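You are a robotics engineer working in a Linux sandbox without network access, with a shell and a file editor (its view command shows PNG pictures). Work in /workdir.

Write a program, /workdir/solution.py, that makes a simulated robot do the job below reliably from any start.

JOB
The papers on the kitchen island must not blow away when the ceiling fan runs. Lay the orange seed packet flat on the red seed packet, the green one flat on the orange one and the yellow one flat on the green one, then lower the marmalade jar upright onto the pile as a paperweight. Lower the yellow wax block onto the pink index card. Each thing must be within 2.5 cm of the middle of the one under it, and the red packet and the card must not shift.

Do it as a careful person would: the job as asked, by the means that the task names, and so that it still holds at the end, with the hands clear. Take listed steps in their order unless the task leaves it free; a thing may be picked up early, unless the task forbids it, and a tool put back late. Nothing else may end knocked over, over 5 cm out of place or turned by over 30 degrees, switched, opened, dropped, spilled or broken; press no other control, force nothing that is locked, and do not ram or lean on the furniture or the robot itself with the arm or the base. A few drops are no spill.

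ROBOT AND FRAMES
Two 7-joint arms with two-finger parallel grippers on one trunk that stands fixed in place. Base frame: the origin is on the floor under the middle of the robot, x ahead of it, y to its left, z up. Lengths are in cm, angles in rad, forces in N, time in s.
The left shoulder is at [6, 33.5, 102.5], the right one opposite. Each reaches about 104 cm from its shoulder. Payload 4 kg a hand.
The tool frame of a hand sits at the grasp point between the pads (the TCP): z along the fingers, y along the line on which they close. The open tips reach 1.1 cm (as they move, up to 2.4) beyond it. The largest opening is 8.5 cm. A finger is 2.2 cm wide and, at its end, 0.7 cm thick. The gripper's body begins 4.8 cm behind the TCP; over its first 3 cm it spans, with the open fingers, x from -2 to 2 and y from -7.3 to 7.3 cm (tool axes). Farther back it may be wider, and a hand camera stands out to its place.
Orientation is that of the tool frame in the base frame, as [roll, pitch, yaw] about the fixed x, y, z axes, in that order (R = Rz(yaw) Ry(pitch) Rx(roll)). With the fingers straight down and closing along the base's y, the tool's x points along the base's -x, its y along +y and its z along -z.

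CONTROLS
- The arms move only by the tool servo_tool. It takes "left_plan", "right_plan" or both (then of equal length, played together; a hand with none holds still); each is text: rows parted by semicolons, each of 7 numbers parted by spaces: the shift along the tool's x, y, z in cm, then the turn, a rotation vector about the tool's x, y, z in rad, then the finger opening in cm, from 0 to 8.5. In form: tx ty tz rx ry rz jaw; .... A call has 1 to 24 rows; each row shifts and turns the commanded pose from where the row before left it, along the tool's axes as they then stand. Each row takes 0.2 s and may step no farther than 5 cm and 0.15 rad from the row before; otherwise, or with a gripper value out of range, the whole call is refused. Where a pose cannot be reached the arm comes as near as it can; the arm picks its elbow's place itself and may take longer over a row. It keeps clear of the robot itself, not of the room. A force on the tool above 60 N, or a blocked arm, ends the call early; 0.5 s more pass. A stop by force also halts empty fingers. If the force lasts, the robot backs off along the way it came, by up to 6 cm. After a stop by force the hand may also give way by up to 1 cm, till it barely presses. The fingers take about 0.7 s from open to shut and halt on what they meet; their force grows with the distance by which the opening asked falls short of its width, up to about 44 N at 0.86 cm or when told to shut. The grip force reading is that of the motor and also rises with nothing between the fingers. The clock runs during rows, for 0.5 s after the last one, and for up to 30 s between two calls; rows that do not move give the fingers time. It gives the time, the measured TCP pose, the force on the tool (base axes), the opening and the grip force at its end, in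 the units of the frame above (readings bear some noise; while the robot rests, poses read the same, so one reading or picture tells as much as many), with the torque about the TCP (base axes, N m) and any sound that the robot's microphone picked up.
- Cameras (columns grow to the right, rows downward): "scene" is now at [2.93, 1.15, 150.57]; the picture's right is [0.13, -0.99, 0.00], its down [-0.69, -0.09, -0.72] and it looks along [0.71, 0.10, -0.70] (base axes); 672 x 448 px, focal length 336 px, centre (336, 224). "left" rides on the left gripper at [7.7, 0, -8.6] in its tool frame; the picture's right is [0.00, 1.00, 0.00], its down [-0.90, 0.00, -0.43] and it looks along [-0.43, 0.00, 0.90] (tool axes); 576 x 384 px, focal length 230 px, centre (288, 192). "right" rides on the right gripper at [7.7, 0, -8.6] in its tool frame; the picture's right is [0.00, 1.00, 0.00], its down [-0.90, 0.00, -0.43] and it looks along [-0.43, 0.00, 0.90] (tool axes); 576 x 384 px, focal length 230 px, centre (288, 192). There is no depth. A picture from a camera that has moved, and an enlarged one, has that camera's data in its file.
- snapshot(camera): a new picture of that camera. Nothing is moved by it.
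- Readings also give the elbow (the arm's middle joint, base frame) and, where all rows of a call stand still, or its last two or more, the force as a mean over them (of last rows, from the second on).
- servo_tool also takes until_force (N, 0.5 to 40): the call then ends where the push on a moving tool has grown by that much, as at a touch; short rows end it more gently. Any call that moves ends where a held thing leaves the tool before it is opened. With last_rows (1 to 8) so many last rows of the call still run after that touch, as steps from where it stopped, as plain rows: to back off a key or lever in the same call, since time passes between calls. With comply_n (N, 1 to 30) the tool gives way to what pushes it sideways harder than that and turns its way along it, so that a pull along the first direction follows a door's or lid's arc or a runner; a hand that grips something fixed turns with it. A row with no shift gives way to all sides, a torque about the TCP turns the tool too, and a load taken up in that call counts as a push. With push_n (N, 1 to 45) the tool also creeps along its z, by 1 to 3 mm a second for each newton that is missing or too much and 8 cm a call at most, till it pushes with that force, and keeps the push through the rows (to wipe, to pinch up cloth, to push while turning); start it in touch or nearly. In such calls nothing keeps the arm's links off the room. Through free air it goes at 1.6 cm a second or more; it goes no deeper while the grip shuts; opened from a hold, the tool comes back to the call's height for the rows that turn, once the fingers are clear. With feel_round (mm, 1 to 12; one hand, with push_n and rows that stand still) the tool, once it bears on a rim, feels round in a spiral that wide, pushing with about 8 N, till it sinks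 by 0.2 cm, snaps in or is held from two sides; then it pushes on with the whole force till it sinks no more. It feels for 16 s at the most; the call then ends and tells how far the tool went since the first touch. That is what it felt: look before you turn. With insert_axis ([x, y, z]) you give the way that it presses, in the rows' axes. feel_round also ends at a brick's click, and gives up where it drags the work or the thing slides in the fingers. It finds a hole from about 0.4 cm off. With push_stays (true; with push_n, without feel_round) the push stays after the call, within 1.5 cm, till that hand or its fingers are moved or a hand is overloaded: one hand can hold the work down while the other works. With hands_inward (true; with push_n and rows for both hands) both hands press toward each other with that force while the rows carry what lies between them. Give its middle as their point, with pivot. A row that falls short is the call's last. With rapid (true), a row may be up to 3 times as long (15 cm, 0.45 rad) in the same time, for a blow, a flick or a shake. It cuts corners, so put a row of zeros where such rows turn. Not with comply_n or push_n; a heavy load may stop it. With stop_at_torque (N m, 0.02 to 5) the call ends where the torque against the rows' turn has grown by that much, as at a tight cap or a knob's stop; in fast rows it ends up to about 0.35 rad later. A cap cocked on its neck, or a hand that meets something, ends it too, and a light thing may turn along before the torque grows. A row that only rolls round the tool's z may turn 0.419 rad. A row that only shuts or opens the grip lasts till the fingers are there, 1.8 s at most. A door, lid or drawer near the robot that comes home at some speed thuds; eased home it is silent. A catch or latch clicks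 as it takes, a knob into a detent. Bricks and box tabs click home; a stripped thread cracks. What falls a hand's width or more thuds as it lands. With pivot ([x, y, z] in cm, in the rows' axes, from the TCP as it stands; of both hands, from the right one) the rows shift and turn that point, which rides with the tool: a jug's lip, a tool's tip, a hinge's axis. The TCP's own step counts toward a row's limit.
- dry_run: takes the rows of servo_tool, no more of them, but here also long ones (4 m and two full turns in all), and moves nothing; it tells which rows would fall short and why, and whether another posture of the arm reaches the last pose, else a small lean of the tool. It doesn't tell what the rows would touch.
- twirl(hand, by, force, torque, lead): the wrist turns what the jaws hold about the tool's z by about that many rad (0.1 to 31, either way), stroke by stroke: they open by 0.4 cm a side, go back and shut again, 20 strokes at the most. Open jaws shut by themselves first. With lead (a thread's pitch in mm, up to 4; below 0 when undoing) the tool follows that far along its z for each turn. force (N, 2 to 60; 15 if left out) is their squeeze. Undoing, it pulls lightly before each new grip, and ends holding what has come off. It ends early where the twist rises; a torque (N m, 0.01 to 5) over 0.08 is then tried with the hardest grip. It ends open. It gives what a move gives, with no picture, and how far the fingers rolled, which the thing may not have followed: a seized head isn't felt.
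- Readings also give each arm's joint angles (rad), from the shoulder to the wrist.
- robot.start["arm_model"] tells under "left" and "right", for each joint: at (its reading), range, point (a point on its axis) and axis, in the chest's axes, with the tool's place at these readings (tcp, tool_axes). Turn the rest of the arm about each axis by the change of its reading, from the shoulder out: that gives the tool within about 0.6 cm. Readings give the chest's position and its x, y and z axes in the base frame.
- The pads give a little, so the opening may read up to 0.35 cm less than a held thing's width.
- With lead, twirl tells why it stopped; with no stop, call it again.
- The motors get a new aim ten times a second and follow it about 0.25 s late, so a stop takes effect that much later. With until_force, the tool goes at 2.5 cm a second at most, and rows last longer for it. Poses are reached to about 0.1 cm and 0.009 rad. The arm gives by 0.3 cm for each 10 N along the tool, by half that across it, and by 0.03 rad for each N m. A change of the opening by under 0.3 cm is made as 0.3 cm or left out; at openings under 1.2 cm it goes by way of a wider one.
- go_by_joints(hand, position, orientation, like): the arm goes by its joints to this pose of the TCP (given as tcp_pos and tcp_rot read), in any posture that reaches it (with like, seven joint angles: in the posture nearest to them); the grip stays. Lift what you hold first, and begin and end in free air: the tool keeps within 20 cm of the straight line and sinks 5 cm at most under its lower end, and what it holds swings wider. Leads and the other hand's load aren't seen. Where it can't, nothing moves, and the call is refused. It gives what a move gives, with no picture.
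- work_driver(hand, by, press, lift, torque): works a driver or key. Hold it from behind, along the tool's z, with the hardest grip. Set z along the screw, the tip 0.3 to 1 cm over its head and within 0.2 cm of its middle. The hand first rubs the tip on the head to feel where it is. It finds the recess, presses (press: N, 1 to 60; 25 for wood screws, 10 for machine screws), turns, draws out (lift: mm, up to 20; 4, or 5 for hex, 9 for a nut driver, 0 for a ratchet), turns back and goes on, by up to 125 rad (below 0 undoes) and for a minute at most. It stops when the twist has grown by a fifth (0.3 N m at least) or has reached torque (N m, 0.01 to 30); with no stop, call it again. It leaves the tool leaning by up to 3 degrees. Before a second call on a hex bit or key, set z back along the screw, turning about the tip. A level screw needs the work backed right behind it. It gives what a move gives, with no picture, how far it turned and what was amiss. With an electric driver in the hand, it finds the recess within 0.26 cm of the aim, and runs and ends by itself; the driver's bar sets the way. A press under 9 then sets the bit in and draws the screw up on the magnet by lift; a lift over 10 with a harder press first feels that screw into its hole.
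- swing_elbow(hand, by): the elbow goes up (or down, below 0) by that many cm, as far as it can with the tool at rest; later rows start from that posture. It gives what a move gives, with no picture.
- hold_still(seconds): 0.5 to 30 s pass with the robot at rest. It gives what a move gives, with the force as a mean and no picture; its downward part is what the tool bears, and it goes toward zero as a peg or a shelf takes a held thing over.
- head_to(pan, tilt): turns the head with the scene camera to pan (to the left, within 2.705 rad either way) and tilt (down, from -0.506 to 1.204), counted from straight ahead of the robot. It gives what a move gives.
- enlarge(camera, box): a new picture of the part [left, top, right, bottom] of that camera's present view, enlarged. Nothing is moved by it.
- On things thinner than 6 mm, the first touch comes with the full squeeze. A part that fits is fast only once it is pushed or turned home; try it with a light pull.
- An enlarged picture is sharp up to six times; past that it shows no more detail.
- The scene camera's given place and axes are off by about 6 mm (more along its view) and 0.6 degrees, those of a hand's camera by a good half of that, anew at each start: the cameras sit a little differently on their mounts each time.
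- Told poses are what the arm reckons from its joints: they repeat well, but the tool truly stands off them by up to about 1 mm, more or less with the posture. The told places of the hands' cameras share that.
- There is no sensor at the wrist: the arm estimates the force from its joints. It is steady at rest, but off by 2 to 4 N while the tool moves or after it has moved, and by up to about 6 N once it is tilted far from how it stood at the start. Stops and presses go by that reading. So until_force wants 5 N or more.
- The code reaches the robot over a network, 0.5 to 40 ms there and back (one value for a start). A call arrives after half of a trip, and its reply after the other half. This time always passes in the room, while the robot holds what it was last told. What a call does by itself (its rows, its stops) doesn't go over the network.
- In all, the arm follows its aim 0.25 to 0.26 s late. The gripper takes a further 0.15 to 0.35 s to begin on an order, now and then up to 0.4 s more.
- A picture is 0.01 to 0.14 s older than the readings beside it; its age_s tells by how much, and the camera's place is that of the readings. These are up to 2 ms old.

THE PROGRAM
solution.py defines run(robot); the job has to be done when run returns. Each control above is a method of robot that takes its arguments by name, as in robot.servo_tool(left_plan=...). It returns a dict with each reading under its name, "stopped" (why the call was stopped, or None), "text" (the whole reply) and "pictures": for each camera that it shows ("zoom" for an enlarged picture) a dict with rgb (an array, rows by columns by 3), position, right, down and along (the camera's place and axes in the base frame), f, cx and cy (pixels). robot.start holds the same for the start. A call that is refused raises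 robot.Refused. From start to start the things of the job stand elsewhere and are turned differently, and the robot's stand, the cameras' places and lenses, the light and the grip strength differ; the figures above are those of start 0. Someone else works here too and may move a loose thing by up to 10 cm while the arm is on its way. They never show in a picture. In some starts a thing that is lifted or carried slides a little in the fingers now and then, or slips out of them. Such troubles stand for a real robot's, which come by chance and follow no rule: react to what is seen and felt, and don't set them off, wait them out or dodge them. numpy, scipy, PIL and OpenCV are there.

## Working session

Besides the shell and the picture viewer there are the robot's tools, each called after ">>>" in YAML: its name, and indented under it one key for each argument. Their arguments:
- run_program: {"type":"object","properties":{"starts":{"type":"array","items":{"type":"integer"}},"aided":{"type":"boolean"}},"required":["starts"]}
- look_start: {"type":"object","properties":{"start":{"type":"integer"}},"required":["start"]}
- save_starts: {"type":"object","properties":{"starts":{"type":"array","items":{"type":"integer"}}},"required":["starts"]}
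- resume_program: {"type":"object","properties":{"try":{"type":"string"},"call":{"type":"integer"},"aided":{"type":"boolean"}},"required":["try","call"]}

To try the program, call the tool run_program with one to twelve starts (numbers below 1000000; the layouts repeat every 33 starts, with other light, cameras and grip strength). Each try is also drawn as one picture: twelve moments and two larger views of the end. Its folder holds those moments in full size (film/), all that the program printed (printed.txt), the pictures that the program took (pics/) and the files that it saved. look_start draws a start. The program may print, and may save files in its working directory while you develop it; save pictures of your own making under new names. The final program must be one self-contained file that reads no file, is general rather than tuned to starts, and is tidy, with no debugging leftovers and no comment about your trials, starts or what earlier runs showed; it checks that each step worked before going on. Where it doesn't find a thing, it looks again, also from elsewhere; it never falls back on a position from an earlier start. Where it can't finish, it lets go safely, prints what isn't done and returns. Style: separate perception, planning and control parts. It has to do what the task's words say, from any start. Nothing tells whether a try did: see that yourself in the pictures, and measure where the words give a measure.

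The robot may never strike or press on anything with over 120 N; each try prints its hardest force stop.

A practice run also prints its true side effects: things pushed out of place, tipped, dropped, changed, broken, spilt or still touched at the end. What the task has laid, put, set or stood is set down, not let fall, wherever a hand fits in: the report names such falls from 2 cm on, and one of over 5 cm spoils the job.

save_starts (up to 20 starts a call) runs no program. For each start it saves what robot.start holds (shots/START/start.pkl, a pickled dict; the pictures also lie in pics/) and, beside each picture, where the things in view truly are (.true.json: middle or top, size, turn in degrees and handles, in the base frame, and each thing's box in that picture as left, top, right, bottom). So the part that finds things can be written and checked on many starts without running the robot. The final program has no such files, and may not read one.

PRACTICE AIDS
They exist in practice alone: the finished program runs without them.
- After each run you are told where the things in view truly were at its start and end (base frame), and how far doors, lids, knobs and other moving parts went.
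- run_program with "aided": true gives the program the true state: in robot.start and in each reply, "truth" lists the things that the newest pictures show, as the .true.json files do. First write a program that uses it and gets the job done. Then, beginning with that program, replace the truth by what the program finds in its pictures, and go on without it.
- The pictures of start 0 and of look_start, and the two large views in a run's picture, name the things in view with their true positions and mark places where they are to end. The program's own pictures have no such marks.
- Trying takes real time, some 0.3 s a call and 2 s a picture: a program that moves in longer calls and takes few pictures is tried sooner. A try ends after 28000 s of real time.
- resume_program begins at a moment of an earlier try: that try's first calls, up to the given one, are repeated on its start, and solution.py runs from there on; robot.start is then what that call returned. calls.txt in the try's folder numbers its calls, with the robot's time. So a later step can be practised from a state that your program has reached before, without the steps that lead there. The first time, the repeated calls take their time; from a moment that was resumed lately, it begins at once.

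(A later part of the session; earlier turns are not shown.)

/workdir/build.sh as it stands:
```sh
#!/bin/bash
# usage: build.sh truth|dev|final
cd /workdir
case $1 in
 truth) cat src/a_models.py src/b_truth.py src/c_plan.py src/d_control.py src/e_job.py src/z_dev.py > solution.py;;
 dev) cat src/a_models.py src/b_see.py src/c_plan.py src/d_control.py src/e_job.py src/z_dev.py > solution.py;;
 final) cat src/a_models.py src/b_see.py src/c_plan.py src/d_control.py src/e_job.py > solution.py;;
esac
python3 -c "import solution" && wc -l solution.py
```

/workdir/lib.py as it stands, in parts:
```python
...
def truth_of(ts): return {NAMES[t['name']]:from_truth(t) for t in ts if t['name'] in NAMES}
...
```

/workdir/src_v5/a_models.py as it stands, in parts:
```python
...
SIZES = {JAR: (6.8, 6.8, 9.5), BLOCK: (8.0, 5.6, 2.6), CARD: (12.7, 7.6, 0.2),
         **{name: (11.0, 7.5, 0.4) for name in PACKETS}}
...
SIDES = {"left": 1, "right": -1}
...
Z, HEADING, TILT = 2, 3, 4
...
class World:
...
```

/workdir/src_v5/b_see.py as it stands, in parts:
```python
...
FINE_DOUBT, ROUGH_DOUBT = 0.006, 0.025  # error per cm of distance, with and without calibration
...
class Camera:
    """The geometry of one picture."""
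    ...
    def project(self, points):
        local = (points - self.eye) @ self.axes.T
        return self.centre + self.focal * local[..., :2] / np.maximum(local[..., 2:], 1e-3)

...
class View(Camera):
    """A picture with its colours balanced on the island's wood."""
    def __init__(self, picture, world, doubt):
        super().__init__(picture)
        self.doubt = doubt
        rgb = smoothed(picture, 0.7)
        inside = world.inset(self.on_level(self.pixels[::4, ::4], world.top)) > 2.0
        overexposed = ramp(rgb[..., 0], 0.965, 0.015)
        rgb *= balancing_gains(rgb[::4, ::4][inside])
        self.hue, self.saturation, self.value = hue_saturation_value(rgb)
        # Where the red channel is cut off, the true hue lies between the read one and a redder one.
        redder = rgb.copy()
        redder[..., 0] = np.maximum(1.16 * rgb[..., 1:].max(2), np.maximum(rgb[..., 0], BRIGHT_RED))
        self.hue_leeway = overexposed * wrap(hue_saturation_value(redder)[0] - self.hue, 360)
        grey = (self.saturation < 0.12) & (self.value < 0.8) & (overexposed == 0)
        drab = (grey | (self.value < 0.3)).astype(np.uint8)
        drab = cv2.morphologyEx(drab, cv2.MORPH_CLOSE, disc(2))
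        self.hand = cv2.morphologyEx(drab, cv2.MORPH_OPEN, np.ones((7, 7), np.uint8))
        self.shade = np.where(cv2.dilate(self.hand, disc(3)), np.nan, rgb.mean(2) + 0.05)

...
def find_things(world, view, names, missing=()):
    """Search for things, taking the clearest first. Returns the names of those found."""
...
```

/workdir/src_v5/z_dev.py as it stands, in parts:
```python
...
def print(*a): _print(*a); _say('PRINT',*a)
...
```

```bash
cd /workdir && cat runs/035_start5018/calls.txt | cut -c1-150; ls runs/035_start5018/pics; cat lib.py; cat tmp/vis.py; cat src/z_dev.py
```

```text
1 9.0 s go_by_joints
2 16.4 s go_by_joints
3 17.5 s head_to
4 17.5 s snapshot
5 18.9 s head_to
6 18.9 s snapshot
7 19.2 s snapshot
8 19.2 s enlarge
9 20.1 s snapshot
10 20.1 s enlarge
11 25.1 s go_by_joints
12 25.1 s snapshot
13 28.3 s go_by_joints
14 28.3 s snapshot
15 30.5 s go_by_joints
16 30.5 s snapshot
17 33.2 s go_by_joints
18 33.2 s snapshot
19 34.7 s go_by_joints
20 34.7 s snapshot
21 36.7 s go_by_joints
22 36.7 s snapshot
23 41.9 s go_by_joints
24 47.0 s go_by_joints
25 47.0 s snapshot
26 48.7 s go_by_joints
27 48.7 s snapshot
28 52.9 s go_by_joints
000_left.json
000_left.png
000_right.json
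000_right.png
000_scene.json
000_scene.png
006_scene.json
006_scene.png
008_scene.json
008_scene.png
009_scene.json
009_scene.png
010_zoom.json
010_zoom.png
011_scene.json
011_scene.png
012_zoom.json
012_zoom.png
014_left.json
014_left.png
017_left.json
017_left.png
019_left.json
019_left.png
021_left.json
021_left.png
024_left.json
024_left.png
026_left.json
026_left.png
031_right.json
031_right.png
033_right.json
033_right.png
exec(open('/workdir/src/a_models.py').read()+open('/workdir/src/b_see.py').read()+open('/workdir/src/c_plan.py').read())
from data import *
np.set_printoptions(precision=2,suppress=True,linewidth=170)
def from_truth(t):
    n=NAMES[t['name']]
    return Thing(n,np.array(t['centre'][:2]),np.radians(t['yaw']+(90 if n in PACKETS else 0)),t['centre'][2]-SIZES[n][2]/2)
def truth_of(ts): return {NAMES[t['name']]:from_truth(t) for t in ts if t['name'] in NAMES}
def draw(view,things,col=(0,255,0),im=None):
    if im is None: im=np.ascontiguousarray((view.rgb[...,::-1]*255).astype(np.uint8))
    for t in things:
        P,_=outline(view,t,t.xy,t.yaw,0.5)
        for u,v in view.project(P)[view.depth(P)>1].clip(-9,2000): cv2.circle(im,(int(round(u)),int(round(v))),1,col,-1)
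    return im
def sheet(ims,cols=3,size=(576,384),out='tmp/m.png'):
    ims=[cv2.resize(i,size) for i in ims]
    while len(ims)%cols: ims.append(ims[0]*0)
    cv2.imwrite(out,np.vstack([np.hstack(ims[i:i+cols]) for i in range(0,len(ims),cols)]))
import sys; sys.path.insert(0,'.')
from lib import *
ims=[]
for a in sys.argv[1:]:
    r,k,n=a.split(':'); n=[x for x in SIZES if x.startswith(n)][0]
    L=pickle.load(open(f'runs/{r}/log.pkl','rb')); e=L[int(k)]; dec=lambda e:dict(e['pic'],rgb=cv2.imdecode(e['png'],1))
    w=World(e['world']['top'],e['world']['corners'],{m:Thing(m,b['xy'],b['yaw'],b['z']) for m,b in e['world']['things'].items()})
    v=View(dec(e),w,.006); t=w.things.get(n) or Thing(n,np.zeros(2),0,88.); ev=v.evidence(n,obstructions(t,w)); S=fit(v,ev,t)
    print(a,S, 'likeness',likeness(v,ev,S.thing),[(s.thing.xy,round(s.shown,2),round(s.match,2)) for s in search(v,ev,t,w.places(.8))])
    im=np.ascontiguousarray(dec(e)['rgb'][...,::-1]); ims+=[im,draw(v,[S.thing],(0,0,255),draw(v,[t],im=np.repeat((np.nan_to_num(ev,nan=.5)*255).astype(np.uint8)[...,None],3,2)))]
sheet(ims,2 if len(ims)<6 else 4,(576,384) if len(ims)<6 else (420,280))


# ---- development hooks
import pickle, copy, time, traceback
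np.set_printoptions(precision=2,suppress=True,linewidth=170)
_J=[]; _LOG=[]; _TR=[]
def _say(*a): _TR.append('%6.1f '%_J[0].link.readings['time_s']+' '.join(str(x) for x in a))
_print=print
def print(*a): _print(*a); _say('PRINT',*a)
_ji=Job.__init__
def _init(self,robot): _ji(self,robot); _J.append(self)
Job.__init__=_init
_pic=Link.picture
def _picture(self,camera,box=None):
    p=_pic(self,camera,box); j=_J[0]
    _LOG.append(dict(cam=camera,box=box,pic={k:v for k,v in p.items() if k!='rgb'},png=cv2.imencode('.png',p['rgb'])[1],
        read={k:v for k,v in self.readings.items() if k not in('pictures','text','arm_model')},
        world=dict(top=j.world.top,corners=j.world.corners,things={n:dict(vars(t)) for n,t in copy.deepcopy(j.world.things).items()}),
        loads={j.carrier.side:dict(vars(j.load))} if j.load else {},done=list(j.done),pose={s:a.pose.copy() for s,a in j.arms.items()},opening={s:a.opening for s,a in j.arms.items()},
        cal=copy.deepcopy(j.eyes.mount_errors)))
    return p
Link.picture=_picture
def _trace(cls,name,fmt):
    f=getattr(cls,name)
    def g(self,*a,**k):
        r=f(self,*a,**k); _say(name,fmt(self,r,*a,**k)); return r
    setattr(cls,name,g)
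def _p(p): return '(%.2f %.2f %.2f h%.0f t%.0f)'%(p[0],p[1],p[2]-88,np.degrees(p[3]),np.degrees(p[4]))
def _st(a):
    e=a.measured_pose(a.pose[3])-a.pose; R=a.link.readings
    return '%s %s err %s F %s w %.2f g %.0f'%(a.side[0],_p(a.pose),e[:3],R[a.side+'_ft_force'],a.width,R[a.side+'_grip_force'])
def _w(j,seen):
    old=_LOG[-1]['world']['things']; out=[]
    for n,t in j.world.things.items():
        d=np.linalg.norm(t.xy-old[n]['xy']) if n in old else 99
        out.append(n[:3]+('*' if n in seen else '')+('(LOST)' if t.lost else '(%.1f)'%t.doubt)+(' MOVED %.1f %s z%.1f'%(d,t.xy,t.z-88) if d>1 and (n not in old or old[n]['doubt']<1.1 or d>4) else ''))
    return ' '.join(out)
_trace(Arm,'feel_down',lambda s,r,lowest,**k:'%s low %.2f %s'%(r,lowest-88,_st(s)))
_trace(Arm,'set_jaws',lambda s,r,o:'%.1f %s'%(o,_st(s)))
_trace(Arm,'glide',lambda s,r,p,*a,**k:'%d %s %s'%(len(p),_st(s),r or ''))
_trace(Arm,'jump',lambda s,r,p:_st(s))
_trace(Arm,'can_follow',lambda s,r,p:'%s %s'%(r,'' if r else s.link.readings['text']))
_trace(Job,'line_up',lambda s,r,n,g:'%s %s cost %.1f level %.1f'%(n,_p(r.pose),r.cost,r.level-s.world.top))
_trace(Job,'check_load',lambda s,r:'%s off %s turn %.0f drop %.2f'%(s.load.name,s.load.offset,np.degrees(wrap(s.load.turn,np.pi)),s.load.drop))
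_trace(Job,'feel_top',lambda s,r:'%.2f'%s.world.top)
_trace(Job,'slide',lambda s,r,n,p:'SLID %s'%n)
_adv=Job.advance
def _advance(s,n,b):
    T=s.world.things
    _say('ADVANCE',n,'|',' '.join('%s %.2f z%.1f'%(m[:3],np.linalg.norm(T[m].xy-T[c].xy),T[m].z-s.world.top) for m,c in STEPS if m in s.done or m==n),'|',T[n].xy,T[b].xy); return _adv(s,n,b)
Job.advance=_advance
_van=vantage
def vantage(w,st,l,r,b):
    p=_van(w,st,l,r,b); _say('VANTAGE',None if p is None else '%s share %.2f'%(turned((p[-1]-r.path[-1])[:2],-p[-1][3]),visible_share(p[-1],l,b))); return p
_trace(Job,'look',lambda s,r,a:'#%d %s %s'%(len(_LOG)-1,a.side[0],_w(s,r)))
_trace(Eyes,'survey',lambda s,r,n:'#%d %s'%(len(_LOG)-1,_w(s,())))
_detour=detour
def detour(*a):
    r=_detour(*a); _say('DETOUR',r); return r
_CUR=[None]
_lu=Job.line_up
def _line(s,n,t): _CUR[0]=n; return _lu(s,n,t)
Job.line_up=_line
_pl=Arm._play
def _play(s,poses,**k):
    j=_J[0]
    if j.world.things and len(poses)>1:
        w=j.world.without(_CUR[0]); P=subdivide(list(poses),.7,.05)
        if w.things and len(P):
            t,f=room(w,P,s.opening if s.opening<2 else 8.5,j.load if j.carrier is s else None)
            if t.min()<1.4: _say('CLOSE %.1f'%t.min(),_CUR[0],_p(P[t.argmin()]))
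    return _pl(s,poses,**k)
Arm._play=_play
#FAULTS
_run=run
def run(robot):
    t=time.process_time()
    try: _run(robot)
    except Exception: _TR.append(traceback.format_exc()); raise
    finally:
        _say('cpu %.0f pics %d'%(time.process_time()-t,len(_LOG)))
        pickle.dump(_LOG,open('log.pkl','wb')); open('trace.txt','w').write('\n'.join(_TR)+'\n')
```

View /workdir/runs/035_start5018/film.png

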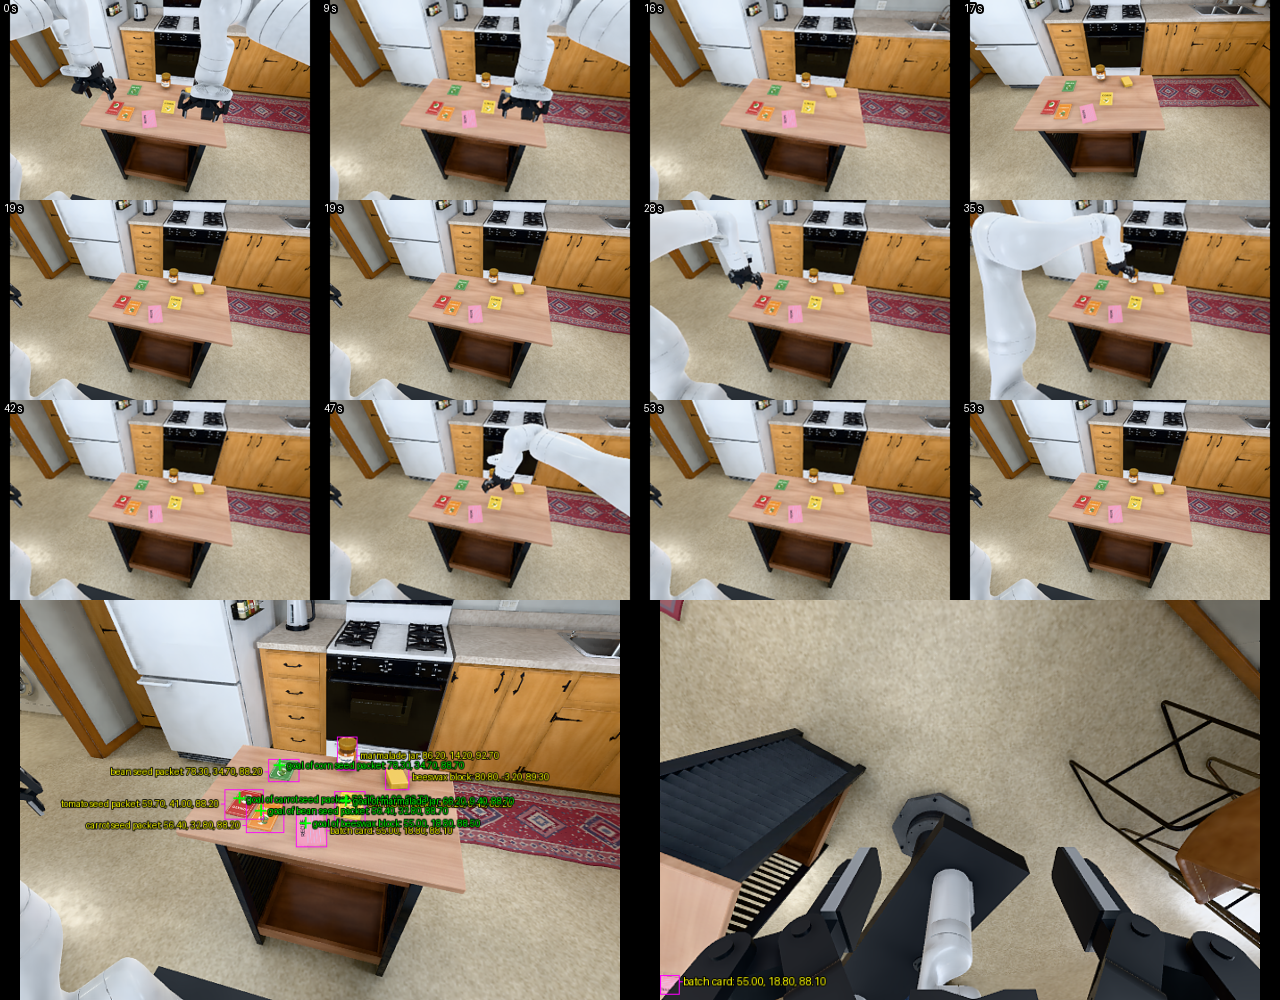

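```bash
cd /workdir && ./build.sh dev && python3 - <<'E'
import cv2,numpy as np
d='runs/035_start5018/pics/'
ims=[cv2.resize(cv2.imread(d+f+'.png'),(576,384)) for f in ('010_zoom','014_left','021_left','024_left','026_left','031_right')]
cv2.imwrite('tmp/m.png',np.vstack([np.hstack(ims[:3]),np.hstack(ims[3:])]))
E
```

```text
1785 solution.py
```

View /workdir/tmp/m.png

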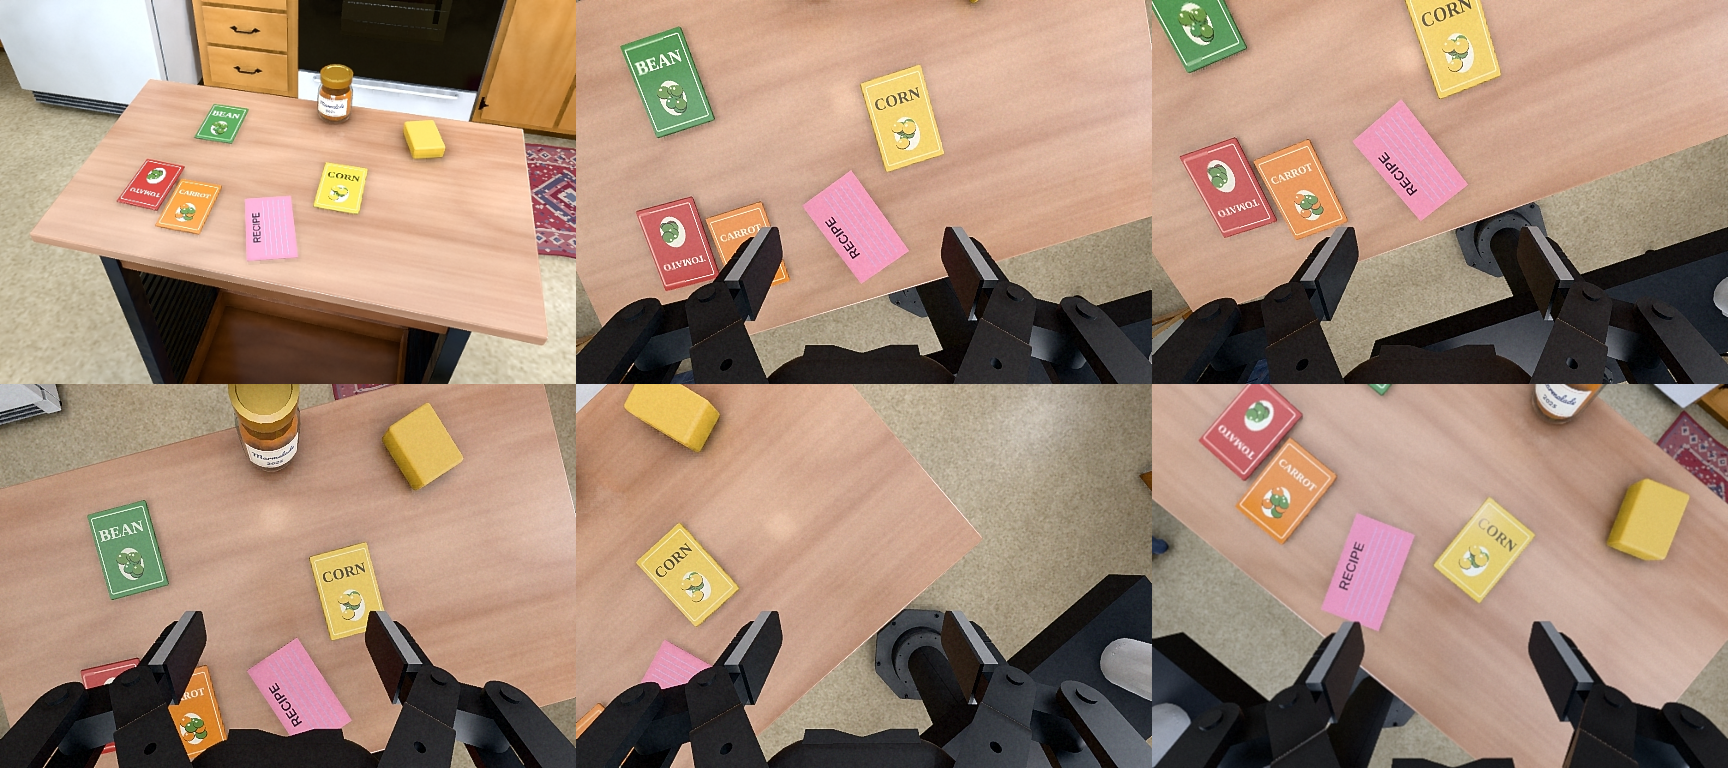

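>>> run_program:
  starts: [5018,5013,5014]

```text
start 5018: the program ran to its end; ended at 51 s after 28 calls; force stops 0; side effects: none; picture: runs/036_start5018/film.png
truly, at the start (base frame, cm): carrot seed packet middle [56.4, 32.8, 88.2], turned -90.0 degrees; tomato seed packet middle [59.7, 41.0, 88.2], turned 87.0 degrees; bean seed packet middle [78.3, 34.7, 88.2], turned -90.0 degrees; corn seed packet middle [66.2, 9.4, 88.2], turned -90.0 degrees; marmalade jar middle [86.2, 14.2, 92.7], turned -93.0 degrees; beeswax block middle [80.8, -3.2, 89.3], turned -162.0 degrees; batch card middle [55.0, 18.8, 88.1], turned 18.0 degrees
truly, at the end (base frame, cm): carrot seed packet middle [56.4, 32.8, 88.2], turned -90.0 degrees; tomato seed packet middle [59.7, 41.0, 88.2], turned 87.0 degrees; bean seed packet middle [78.3, 34.7, 88.2], turned -90.0 degrees; corn seed packet middle [66.2, 9.4, 88.2], turned -90.0 degrees; marmalade jar middle [86.2, 14.2, 92.7], turned -93.0 degrees; beeswax block middle [80.8, -3.2, 89.3], turned -162.0 degrees; batch card middle [55.0, 18.8, 88.1], turned 18.0 degrees
Giving up: the marmalade jar is not to be found
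Not done: the orange packet is not on the red packet
Not done: the green packet is not on the orange packet
Not done: the yellow packet is not on the green packet
Not done: the marmalade jar is not on the yellow packet
Not done: the wax block is not on the index card

start 5013: the program ran to its end; ended at 257 s after 187 calls; force stops 0; side effects: none; picture: runs/036_start5013/film.png
truly, at the start (base frame, cm): carrot seed packet middle [74.1, 9.2, 88.2], turned -90.0 degrees; tomato seed packet middle [48.0, 4.2, 88.2], turned -48.0 degrees; bean seed packet middle [75.3, 0.5, 88.2], turned -90.0 degrees; corn seed packet middle [64.4, -25.1, 88.2], turned -90.0 degrees; marmalade jar middle [76.9, -32.9, 92.7], turned -43.0 degrees; beeswax block middle [70.7, -49.8, 89.3], turned -4.0 degrees; batch card middle [50.0, -39.9, 88.1], turned 141.0 degrees
truly, at the end (base frame, cm): carrot seed packet middle [48.2, 4.1, 88.6], turned -75.0 degrees; tomato seed packet middle [48.1, 4.3, 88.2], turned -48.0 degrees; bean seed packet middle [48.1, 4.0, 89.0], turned -75.0 degrees; corn seed packet middle [48.0, 3.9, 89.4], turned -74.0 degrees; marmalade jar middle [48.2, 3.7, 94.3], turned -43.0 degrees; beeswax block middle [50.0, -39.9, 89.5], turned -39.0 degrees; batch card middle [50.0, -39.9, 88.1], turned 141.0 degrees
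Setback: the green packet is not to be seen where it was

start 5014: the program ran to its end; ended at 312 s after 229 calls; force stops 0; side effects: none; picture: runs/036_start5014/film.png
truly, at the start (base frame, cm): carrot seed packet middle [31.2, 33.9, 88.2], turned -90.0 degrees; tomato seed packet middle [33.7, 20.9, 88.2], turned 44.0 degrees; bean seed packet middle [56.3, 33.7, 88.2], turned -90.0 degrees; corn seed packet middle [53.5, -6.4, 88.2], turned -90.0 degrees; marmalade jar middle [52.2, 7.4, 92.7], turned 55.0 degrees; beeswax block middle [45.9, -17.0, 89.3], turned -153.0 degrees; batch card middle [34.1, -3.9, 88.1], turned 28.0 degrees
truly, at the end (base frame, cm): carrot seed packet middle [33.8, 20.8, 88.6], turned -136.0 degrees; tomato seed packet middle [33.8, 20.8, 88.2], turned 44.0 degrees; bean seed packet middle [33.8, 20.9, 89.0], turned -136.0 degrees; corn seed packet middle [33.8, 21.0, 89.4], turned -135.0 degrees; marmalade jar middle [33.9, 20.8, 94.3], turned 53.0 degrees; beeswax block middle [34.3, -3.9, 89.5], turned -152.0 degrees; batch card middle [34.1, -3.9, 88.1], turned 28.0 degrees
Setback: the yellow packet slipped out of the fingers
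Setback: the yellow packet slipped out of the fingers
Setback: the yellow packet is not to be seen where it was
```

```bash
cd /workdir && cut -c1-200 runs/036_start5018/trace.txt | grep -v jump; python3 tmp/vis.py 036_start5018:3:marm 036_start5018:10:marm; python3 - <<'E'
import sys; sys.path.insert(0,'.')
from lib import *
L=pickle.load(open('runs/036_start5018/log.pkl','rb'))
e=L[3]; rgb=cv2.imdecode(e['png'],1); w=World(88.,e['world']['corners'])
v=View(dict(e['pic'],rgb=rgb),w,.02); print(w.corners.ravel(), rgb.shape)
u,vv=v.project(np.array([86.2,14.2,97.5])).round().astype(int); print(u,vv)
for A in (v.hue,v.saturation,v.value,v.saturation*v.value,v.hand): print(A[vv-16:vv+20:4,u-24:u+25:6])
E
```

```text
  18.9 survey #3 wax(4.0) MOVED 99.0 [79.4  -4.78] z0.0 ind(2.7) MOVED 99.0 [53.78 17.17] z0.0 red(3.3) MOVED 99.0 [58.18 38.93] z0.0 ora(3.0) MOVED 99.0 [55.09 30.92] z0.0 gre(4.4) MOVED 99.0 [76.54 
  18.9 survey #5 wax(4.0) ind(2.7) red(3.3) ora(3.0) gre(4.4) yel(3.1)
  25.0 look #6 l wax(4.0) ind*(0.2) red*(0.4) ora*(0.4) gre*(0.3) yel*(0.2)
  27.5 look #7 l wax(4.0) ind*(0.3) red*(0.2) ora*(0.2) gre(0.3) yel*(0.2)
  29.1 look #8 l wax(4.0) ind(0.3) red*(0.2) ora*(0.3) gre*(0.2) yel*(0.4)
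  31.2 look #9 l wax(4.0) ind*(0.2) red*(0.3) ora*(0.3) gre*(0.2) yel*(0.3)
  32.8 look #10 l wax*(0.3) ind*(0.3) red(0.3) ora(0.3) gre*(0.3) yel*(0.2)
  34.8 look #11 l wax*(0.3) ind(0.3) red(0.3) ora(0.3) gre(0.3) yel*(0.3)
  45.0 look #12 r wax*(0.3) ind*(0.2) red*(0.4) ora*(0.3) gre(0.3) yel*(0.2)
  46.8 look #13 r wax*(0.2) ind*(0.2) red(0.4) ora(0.3) gre(0.3) yel*(0.3)
  46.8 PRINT Giving up: the marmalade jar is not to be found
  51.0 PRINT Not done: the orange packet is not on the red packet
  51.0 PRINT Not done: the green packet is not on the orange packet
  51.0 PRINT Not done: the yellow packet is not on the green packet
  51.0 PRINT Not done: the marmalade jar is not on the yellow packet
  51.0 PRINT Not done: the wax block is not on the index card
  51.0 cpu 4 pics 14
036_start5018:3:marm Sighting(thing=Thing(name='marmalade jar', xy=array([0., 0.]), yaw=np.float64(0.0), z=88.0, doubt=np.float64(3.1974090446579986)), shown=np.float64(0.0), match=np.float64(0.0)) likeness 1.0 [(array([71.15, -3.47]), np.float64(1.0), np.float64(0.56)), (array([57.57,  6.85]), np.float64(1.0), np.float64(0.35)), (array([68.95, -4.41]), np.float64(1.0), np.float64(0.51)), (array([55.04,  6.81]), np.float64(1.0), np.float64(0.35))]
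036_start5018:10:marm Sighting(thing=Thing(name='marmalade jar', xy=array([0., 0.]), yaw=np.float64(0.0), z=88.0, doubt=np.float64(17.3458708119219)), shown=np.float64(0.0), match=np.float64(0.0)) likeness 1.0 [(array([78.28,  1.81]), np.float64(0.47), np.float64(0.74)), (array([86.79, 14.3 ]), np.float64(0.44), np.float64(1.0)), (array([83.72, 15.05]), np.float64(0.72), np.float64(0.05))]
[ 43. -22.  87. -22.  87.  52.  43.  52.] (448, 672, 3)
384 77
[[ 42.6   45.13  42.37  47.32  45.23  43.51  43.31  40.79  42.91]
 [ 42.12  44.49  44.15  45.78  42.04  42.19  44.75  42.97  42.94]
 [ 43.89  44.79  42.51  41.55  42.9   44.19  44.04  43.04  41.43]
 [ 41.21  41.78  41.24  43.71  39.49  36.32  39.4   41.36  43.8 ]
 [ 40.41  40.75  40.39  33.18  49.63  42.    45.99  42.04  39.53]
 [194.09  39.66  33.35  38.75  39.15  39.38  39.31  40.04  39.86]
 [ 23.32 201.29  34.94  38.1   39.03  39.27  39.08  39.41  39.36]
 [119.58 215.44  22.99  40.08  39.64  39.64  39.52  39.54  39.21]
 [126.36 170.85  24.42  38.7   40.96  40.83  41.24  40.28  35.14]]
[[0.57 0.59 0.6  0.61 0.62 0.62 0.64 0.64 0.65]
 [0.56 0.58 0.62 0.63 0.6  0.6  0.63 0.64 0.64]
 [0.57 0.57 0.58 0.62 0.61 0.64 0.66 0.65 0.64]
 [0.6  0.58 0.59 0.63 0.84 0.91 0.92 0.7  0.65]
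 [0.54 0.56 0.58 0.8  0.42 0.61 0.52 0.62 0.88]
 [0.02 0.31 0.82 0.82 0.78 0.79 0.79 0.79 0.71]
 [0.02 0.03 0.11 0.79 0.8  0.78 0.78 0.8  0.8 ]
 [0.01 0.07 0.02 0.72 0.78 0.78 0.78 0.78 0.75]
 [0.01 0.   0.04 0.83 0.65 0.65 0.66 0.69 0.78]]
[[0.09 0.09 0.09 0.09 0.09 0.09 0.09 0.09 0.09]
 [0.09 0.1  0.09 0.09 0.09 0.09 0.09 0.09 0.09]
 [0.09 0.09 0.09 0.09 0.09 0.09 0.09 0.09 0.09]
 [0.09 0.09 0.09 0.09 0.1  0.12 0.11 0.09 0.09]
 [0.09 0.09 0.09 0.31 0.79 0.73 0.75 0.53 0.1 ]
 [0.13 0.07 0.1  0.58 0.6  0.61 0.61 0.59 0.55]
 [0.81 0.73 0.53 0.61 0.61 0.62 0.61 0.6  0.57]
 [0.84 0.7  0.64 0.64 0.62 0.62 0.62 0.61 0.61]
 [0.84 0.81 0.85 0.58 0.72 0.72 0.7  0.67 0.51]]
[[0.05 0.05 0.06 0.06 0.05 0.05 0.06 0.06 0.06]
 [0.05 0.06 0.06 0.06 0.05 0.05 0.06 0.06 0.06]
 [0.05 0.05 0.05 0.06 0.05 0.06 0.06 0.06 0.06]
 [0.05 0.05 0.05 0.06 0.09 0.11 0.1  0.06 0.06]
 [0.05 0.05 0.05 0.25 0.33 0.44 0.39 0.33 0.09]
 [0.   0.02 0.08 0.47 0.47 0.48 0.48 0.47 0.39]
 [0.01 0.02 0.06 0.48 0.49 0.48 0.48 0.48 0.45]
 [0.01 0.05 0.01 0.46 0.48 0.49 0.48 0.48 0.46]
 [0.01 0.   0.03 0.48 0.47 0.47 0.47 0.46 0.4 ]]
[[1 1 1 1 1 1 1 1 1]
 [1 1 1 1 1 1 1 1 1]
 [1 1 1 1 1 1 1 1 1]
 [1 1 1 1 1 1 1 1 1]
 [1 1 1 1 0 0 0 0 1]
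 [1 1 1 0 0 0 0 0 0]
 [0 1 1 0 0 0 0 0 0]
 [0 1 1 0 0 0 0 0 0]
 [0 1 1 0 0 0 0 0 0]]
```

View /workdir/tmp/m.png

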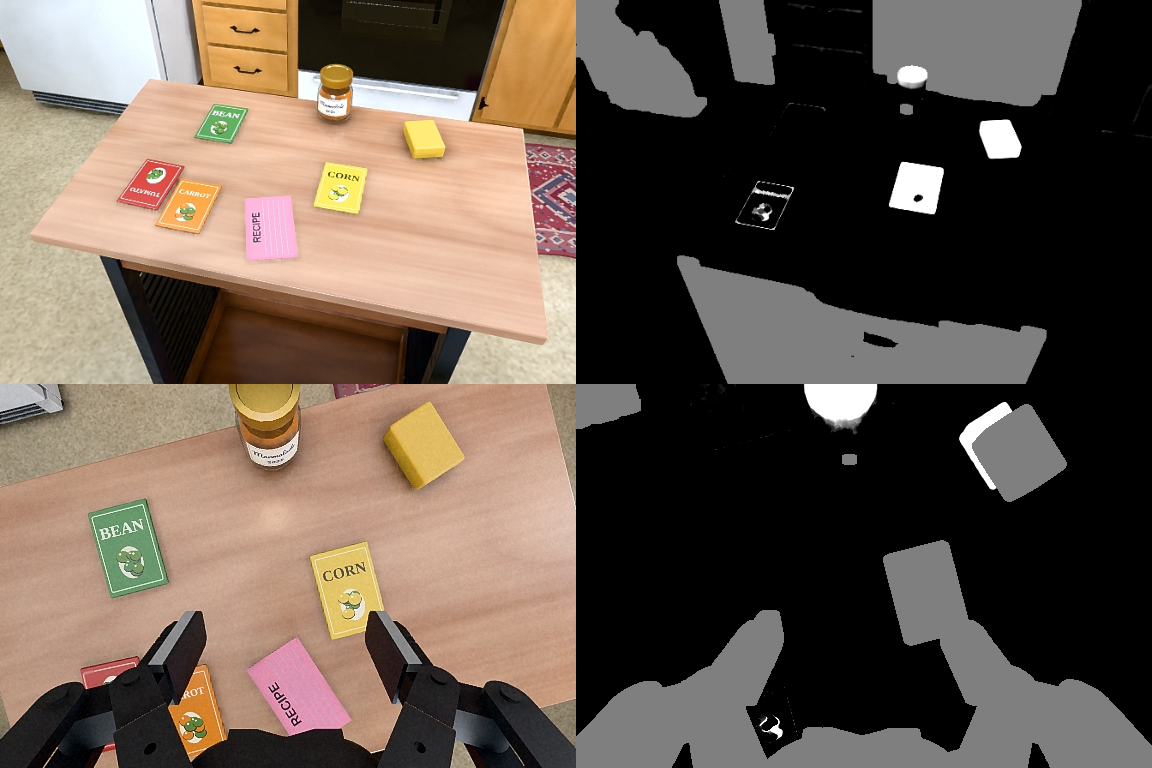

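```bash
cd /workdir && cat data.py; for r in 036_start5013 036_start5014; do grep -B9 -A6 "not to be seen" runs/$r/trace.txt | cut -c1-190 | grep -v "glide\|jump"; done
```

```text
import pickle,glob,json,cv2,numpy as np,os
NAMES={'carrot seed packet':'orange packet','tomato seed packet':'red packet','bean seed packet':'green packet','corn seed packet':'yellow packet','marmalade jar':'marmalade jar','beeswax block':'wax block','batch card':'index card'}
def frames(pattern='runs/00[67]*'):
    for r in sorted(glob.glob(pattern)):
        L=pickle.load(open(r+'/log.pkl','rb'))
        for k,e in enumerate(L):
            e['run']=os.path.basename(r); e['k']=k
            e['pic']=dict(e['pic'],rgb=cv2.imdecode(e['png'],1))
            yield e
def proj(p,P):
    D=np.asarray(P,float)-p['position']
    return np.stack([D@p['right'],D@p['down']],-1)/(D@p['along'])[...,None]*p['f']+[p['cx'],p['cy']],D@p['along']
 113.5 feel_down True low 0.51 r (63.34 -25.08 1.04 h-0 t0) err [0. 0. 0.] F [0.7, 1.4, 1.5] w 8.52 g 1
 115.7 set_jaws 6.8 r (63.34 -25.08 1.04 h-0 t0) err [ 0.05 -0.01  0.4 ] F [2.2, 1.8, 5.2] w 7.48 g 27
 116.5 look #22 r mar(0.1) wax(0.3) ind(0.3) red(0.2) yel*(0.1) ora(0.2) gre(0.2)
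 116.5 check_load yellow packet off [ 1.   -0.02] turn -0 drop 1.48
 116.5 VANTAGE [-3.46 -2.  ] share 0.57
 120.5 look #23 r mar(0.1) wax(0.3) ind(0.3) red(0.2) yel*(0.2) ora(0.2) gre(0.2)
 120.5 check_load yellow packet off [ 0.88 -0.02] turn -0 drop 1.48
 120.5 PRINT Setback: the green packet is not to be seen where it was
 123.4 look #24 r mar(0.1) wax(0.3) ind*(0.3) red(0.2) yel*(0.1) ora(0.2) gre(LOST)
 123.4 check_load yellow packet off [ 0.95 -0.04] turn -0 drop 1.48
 128.9 feel_down True low 0.64 r (51.11 -21.00 1.49 h0 t0) err [0. 0. 0.] F [0.7, 1.1, 2.0] w 7.48 g 27
 131.7 set_jaws 8.5 r (51.11 -21.00 1.61 h0 t0) err [ 0.    0.   -0.04] F [0.4, 1.2, 1.8] w 8.48 g 0
 200.1 look #36 l mar(0.5) wax(0.3) ind(0.3) red(0.1) ora(0.2) gre(0.2) yel(0.4)
 200.1 check_load marmalade jar off [0.06 0.  ] turn 0 drop 6.48
 200.1 PRINT Setback: the yellow packet is not to be seen where it was
```

```bash
cd /workdir && grep -n "look #3[3-6]\|VANTAGE" runs/036_start5014/trace.txt | tail -6 | cut -c1-160; python3 tmp/vis.py 036_start5013:23:green 036_start5014:36:yel | cut -c1-420
```

```text
136: 173.3 look #34 l mar*(0.1) wax(0.3) ind(0.3) red(0.1) ora(0.2) gre(0.2) yel*(0.4)
143: 181.5 look #35 l mar(0.5) wax(0.3) ind(0.3) red(0.1) ora(0.2) gre(0.2) yel*(0.4)
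145: 181.5 VANTAGE [-0.  0.] share 0.59
163: 200.1 look #36 l mar(0.5) wax(0.3) ind(0.3) red(0.1) ora(0.2) gre(0.2) yel(0.4)
201: 242.8 VANTAGE [-0.  0.] share 0.59
242: 288.4 VANTAGE [-2.   -3.46] share 0.56
036_start5013:23:green Sighting(thing=Thing(name='green packet', xy=array([48.4 ,  4.45]), yaw=np.float64(0.2599241752110177), z=np.float64(88.76107693278372), doubt=np.float64(0.8108694376710914)), shown=np.float64(0.1081081081081082), match=np.float64(0.6875)) likeness 1.0 [(array([48.4 ,  4.45]), np.float64(0.11), np.float64(0.69)), (array([55.16,  5.78]), np.float64(0.11), np.float64(0.45)), (array([50.59,  3.27]
036_start5014:36:yel Sighting(thing=Thing(name='yellow packet', xy=array([33.58, 21.17]), yaw=np.float64(-0.7961340314914513), z=np.float64(89.18107693278372), doubt=np.float64(0.28953161035196806)), shown=np.float64(0.6081081081081081), match=np.float64(0.48214526706271704)) likeness 0.6780168 []
```

View /workdir/tmp/m.png

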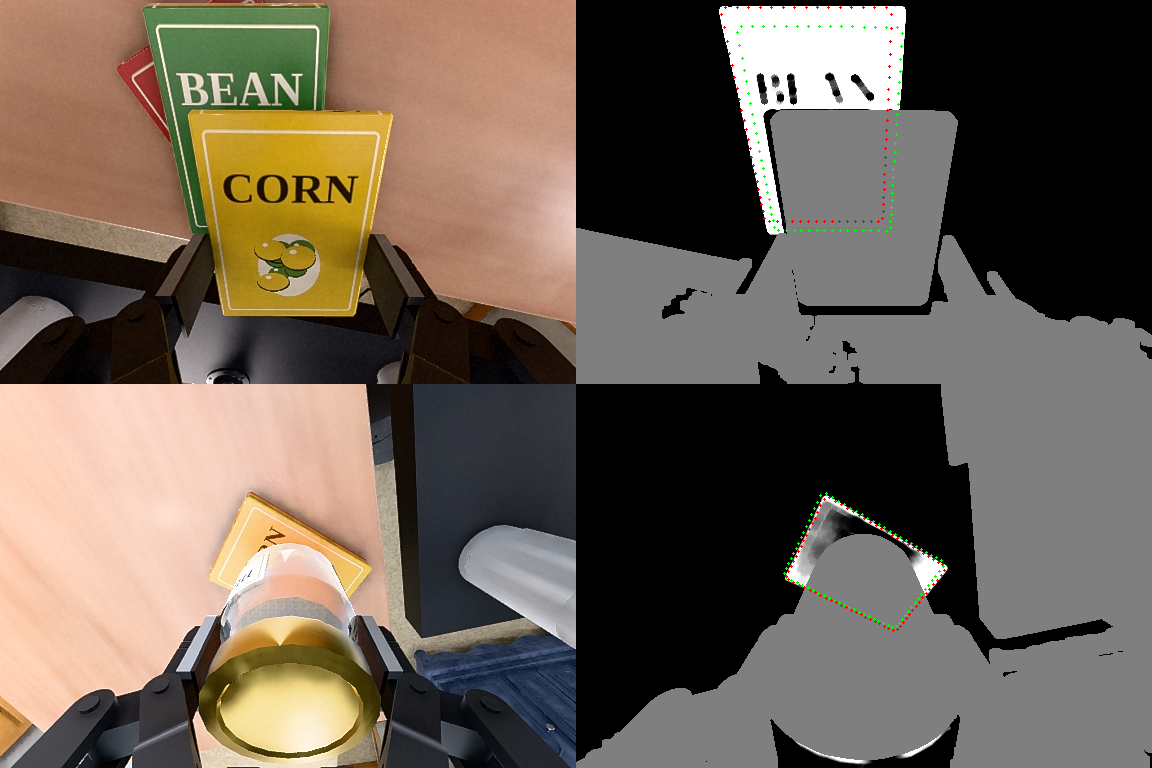

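```bash
cd /workdir && ls shots | wc -l; ls shots/0 shots/0/pics | head -20; cat > tmp/surv.py <<'E'
import sys; sys.path.insert(0,'.')
from lib import *
from multiprocessing import Pool
import re
def truth(s):
    for q in range(s%33,3000,33):
        fs=glob.glob(f'shots/{q}/**/*.true.json',recursive=True)
        if fs:
            T={}
            for f in fs:
                j=json.load(open(f)); T.update(truth_of(j if isinstance(j,list) else j['things']))
            if len(T)==7: return T
    return T
def one(d):
    L=pickle.load(open(d+'/log.pkl','rb')); Z=[e for e in L if e.get('box') is not None][:1]
    if not Z or Z[0]['world']['corners'] is None: return None
    e=Z[0]; w=World(88.,e['world']['corners']); v=View(dict(e['pic'],rgb=cv2.imdecode(e['png'],1)),w,ROUGH_DOUBT)
    find_things(w,v,set(SIZES)); T=truth(int(re.findall(r'start(\d+)',d)[0]))
    bad=[(n[:6],'miss' if n not in w.things else round(np.linalg.norm(w.things[n].xy-T[n].xy),1)) for n in T if n not in w.things or np.linalg.norm(w.things[n].xy-T[n].xy)>4.5]
    return d[5:],bad
D=[os.path.dirname(f) for f in sorted(sum((glob.glob(p+'/log.pkl') for p in sys.argv[1:]),[]))]
R=[r for r in Pool(2).map(one,D) if r]
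print(len(R),'bad',sum(bool(r[1]) for r in R)); print([r for r in R if r[1]])
E
OMP_NUM_THREADS=1 timeout 500 python3 tmp/surv.py 'runs/01[2-9]*' 'runs/02*' 'runs/03*'
python3 - <<'E'
import sys; sys.path.insert(0,'/workdir')
from lib import *
rows=[]
for f in sorted(glob.glob('runs/0[23]*/log.pkl')):
    L=pickle.load(open(f,'rb'))
    for e in L:
        if e['cam'] in SIDES:
            s=e['cam']; R=e['read']; A=Rotation.from_euler('xyz',R[s+'_tcp_rot']).as_matrix(); c=Camera(dict(e['pic'],rgb=np.zeros((384,576,3))))
            rows.append((c.project(np.array(R[s+'_tcp_pos'])+A@[1.1,0.6,2.36])[1],c.focal,*((c.eye-R[s+'_tcp_pos'])@A))); break
print(np.percentile(rows,[0,50,100],axis=0))
E
```

```text
240
shots/0:
pics
start.pkl

shots/0/pics:
000_left.json
000_left.png
000_left.true.json
000_right.json
000_right.png
000_right.true.json
000_scene.json
000_scene.png
000_scene.true.json
116 bad 25
[('014_start121', [('marmal', 'miss')]), ('016_start138', [('marmal', 'miss')]), ('016_start140', [('marmal', 'miss')]), ('016_start150', [('marmal', 'miss')]), ('017_start10', [('marmal', 'miss')]), ('017_start22', [('marmal', 'miss')]), ('017_start8', [('marmal', 'miss')]), ('018_start10', [('marmal', 'miss')]), ('018_start22', [('marmal', 'miss')]), ('018_start8', [('marmal', 'miss')]), ('019_start159', [('marmal', 'miss')]), ('019_start161', [('marmal', 'miss')]), ('020_start200', [('marmal', 'miss')]), ('021_start200', [('marmal', 'miss')]), ('022_start206', [('marmal', 'miss')]), ('023_start220', [('marmal', 'miss')]), ('023_start227', [('marmal', 'miss')]), ('030_start2013', [('marmal', 'miss')]), ('030_start2031', [('marmal', 'miss')]), ('030_start2069', [('yellow', 'miss')]), ('030_start2106', [('marmal', 'miss')]), ('030_start225', [('marmal', 'miss')]), ('031_start305',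 [('marmal', 'miss')]), ('031_start308', [('marmal', 'miss')]), ('036_start5018', [('marmal', 'miss')])]
[[212.16 230.     7.57  -0.11  -8.79]
 [213.27 230.     7.67   0.    -8.57]
 [215.77 230.     7.82   0.09  -8.51]]
```

```bash
cd /workdir && python3 - <<'E'
p='src/b_see.py'; s=open(p).read()
old="""        drab = (grey | (self.value < 0.3)).astype(np.uint8)
"""
new="""        drab = (grey | (self.value < 0.3)).astype(np.uint8)
        drab[:self.shape[0] // 2] = 0  # the fingers reach into the lower half only
"""
assert s.count(old)==1; open(p,'w').write(s.replace(old,new))
E
OMP_NUM_THREADS=1 timeout 500 python3 tmp/surv.py 'runs/01[2-9]*' 'runs/02*' 'runs/03*'
```

```text
116 bad 3
[('030_start2013', [('marmal', 'miss')]), ('030_start2069', [('yellow', 'miss')]), ('030_start2106', [('marmal', 'miss')])]
```

```bash
cd /workdir && python3 tmp/vis.py 030_start2013:3:marm 030_start2106:3:marm | sed 's/.*likeness//; s/np.float64//g; s/array//g' | cut -c1-300
```

```text
 1.0 [(([ 57.09, -14.24]), (1.0), (0.65)), (([ 54.63, -14.8 ]), (1.0), (0.56)), (([ 73.21, -19.41]), (1.0), (0.42)), (([ 70.49, -19.4 ]), (1.0), (0.42))]
 1.0 [(([82.96,  2.26]), (1.0), (0.53)), (([ 52.84, -17.57]), (1.0), (0.47)), (([ 72.82, -12.45]), (1.0), (0.4)), (([ 70.55, -12.43]), (1.0), (0.37))]
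```

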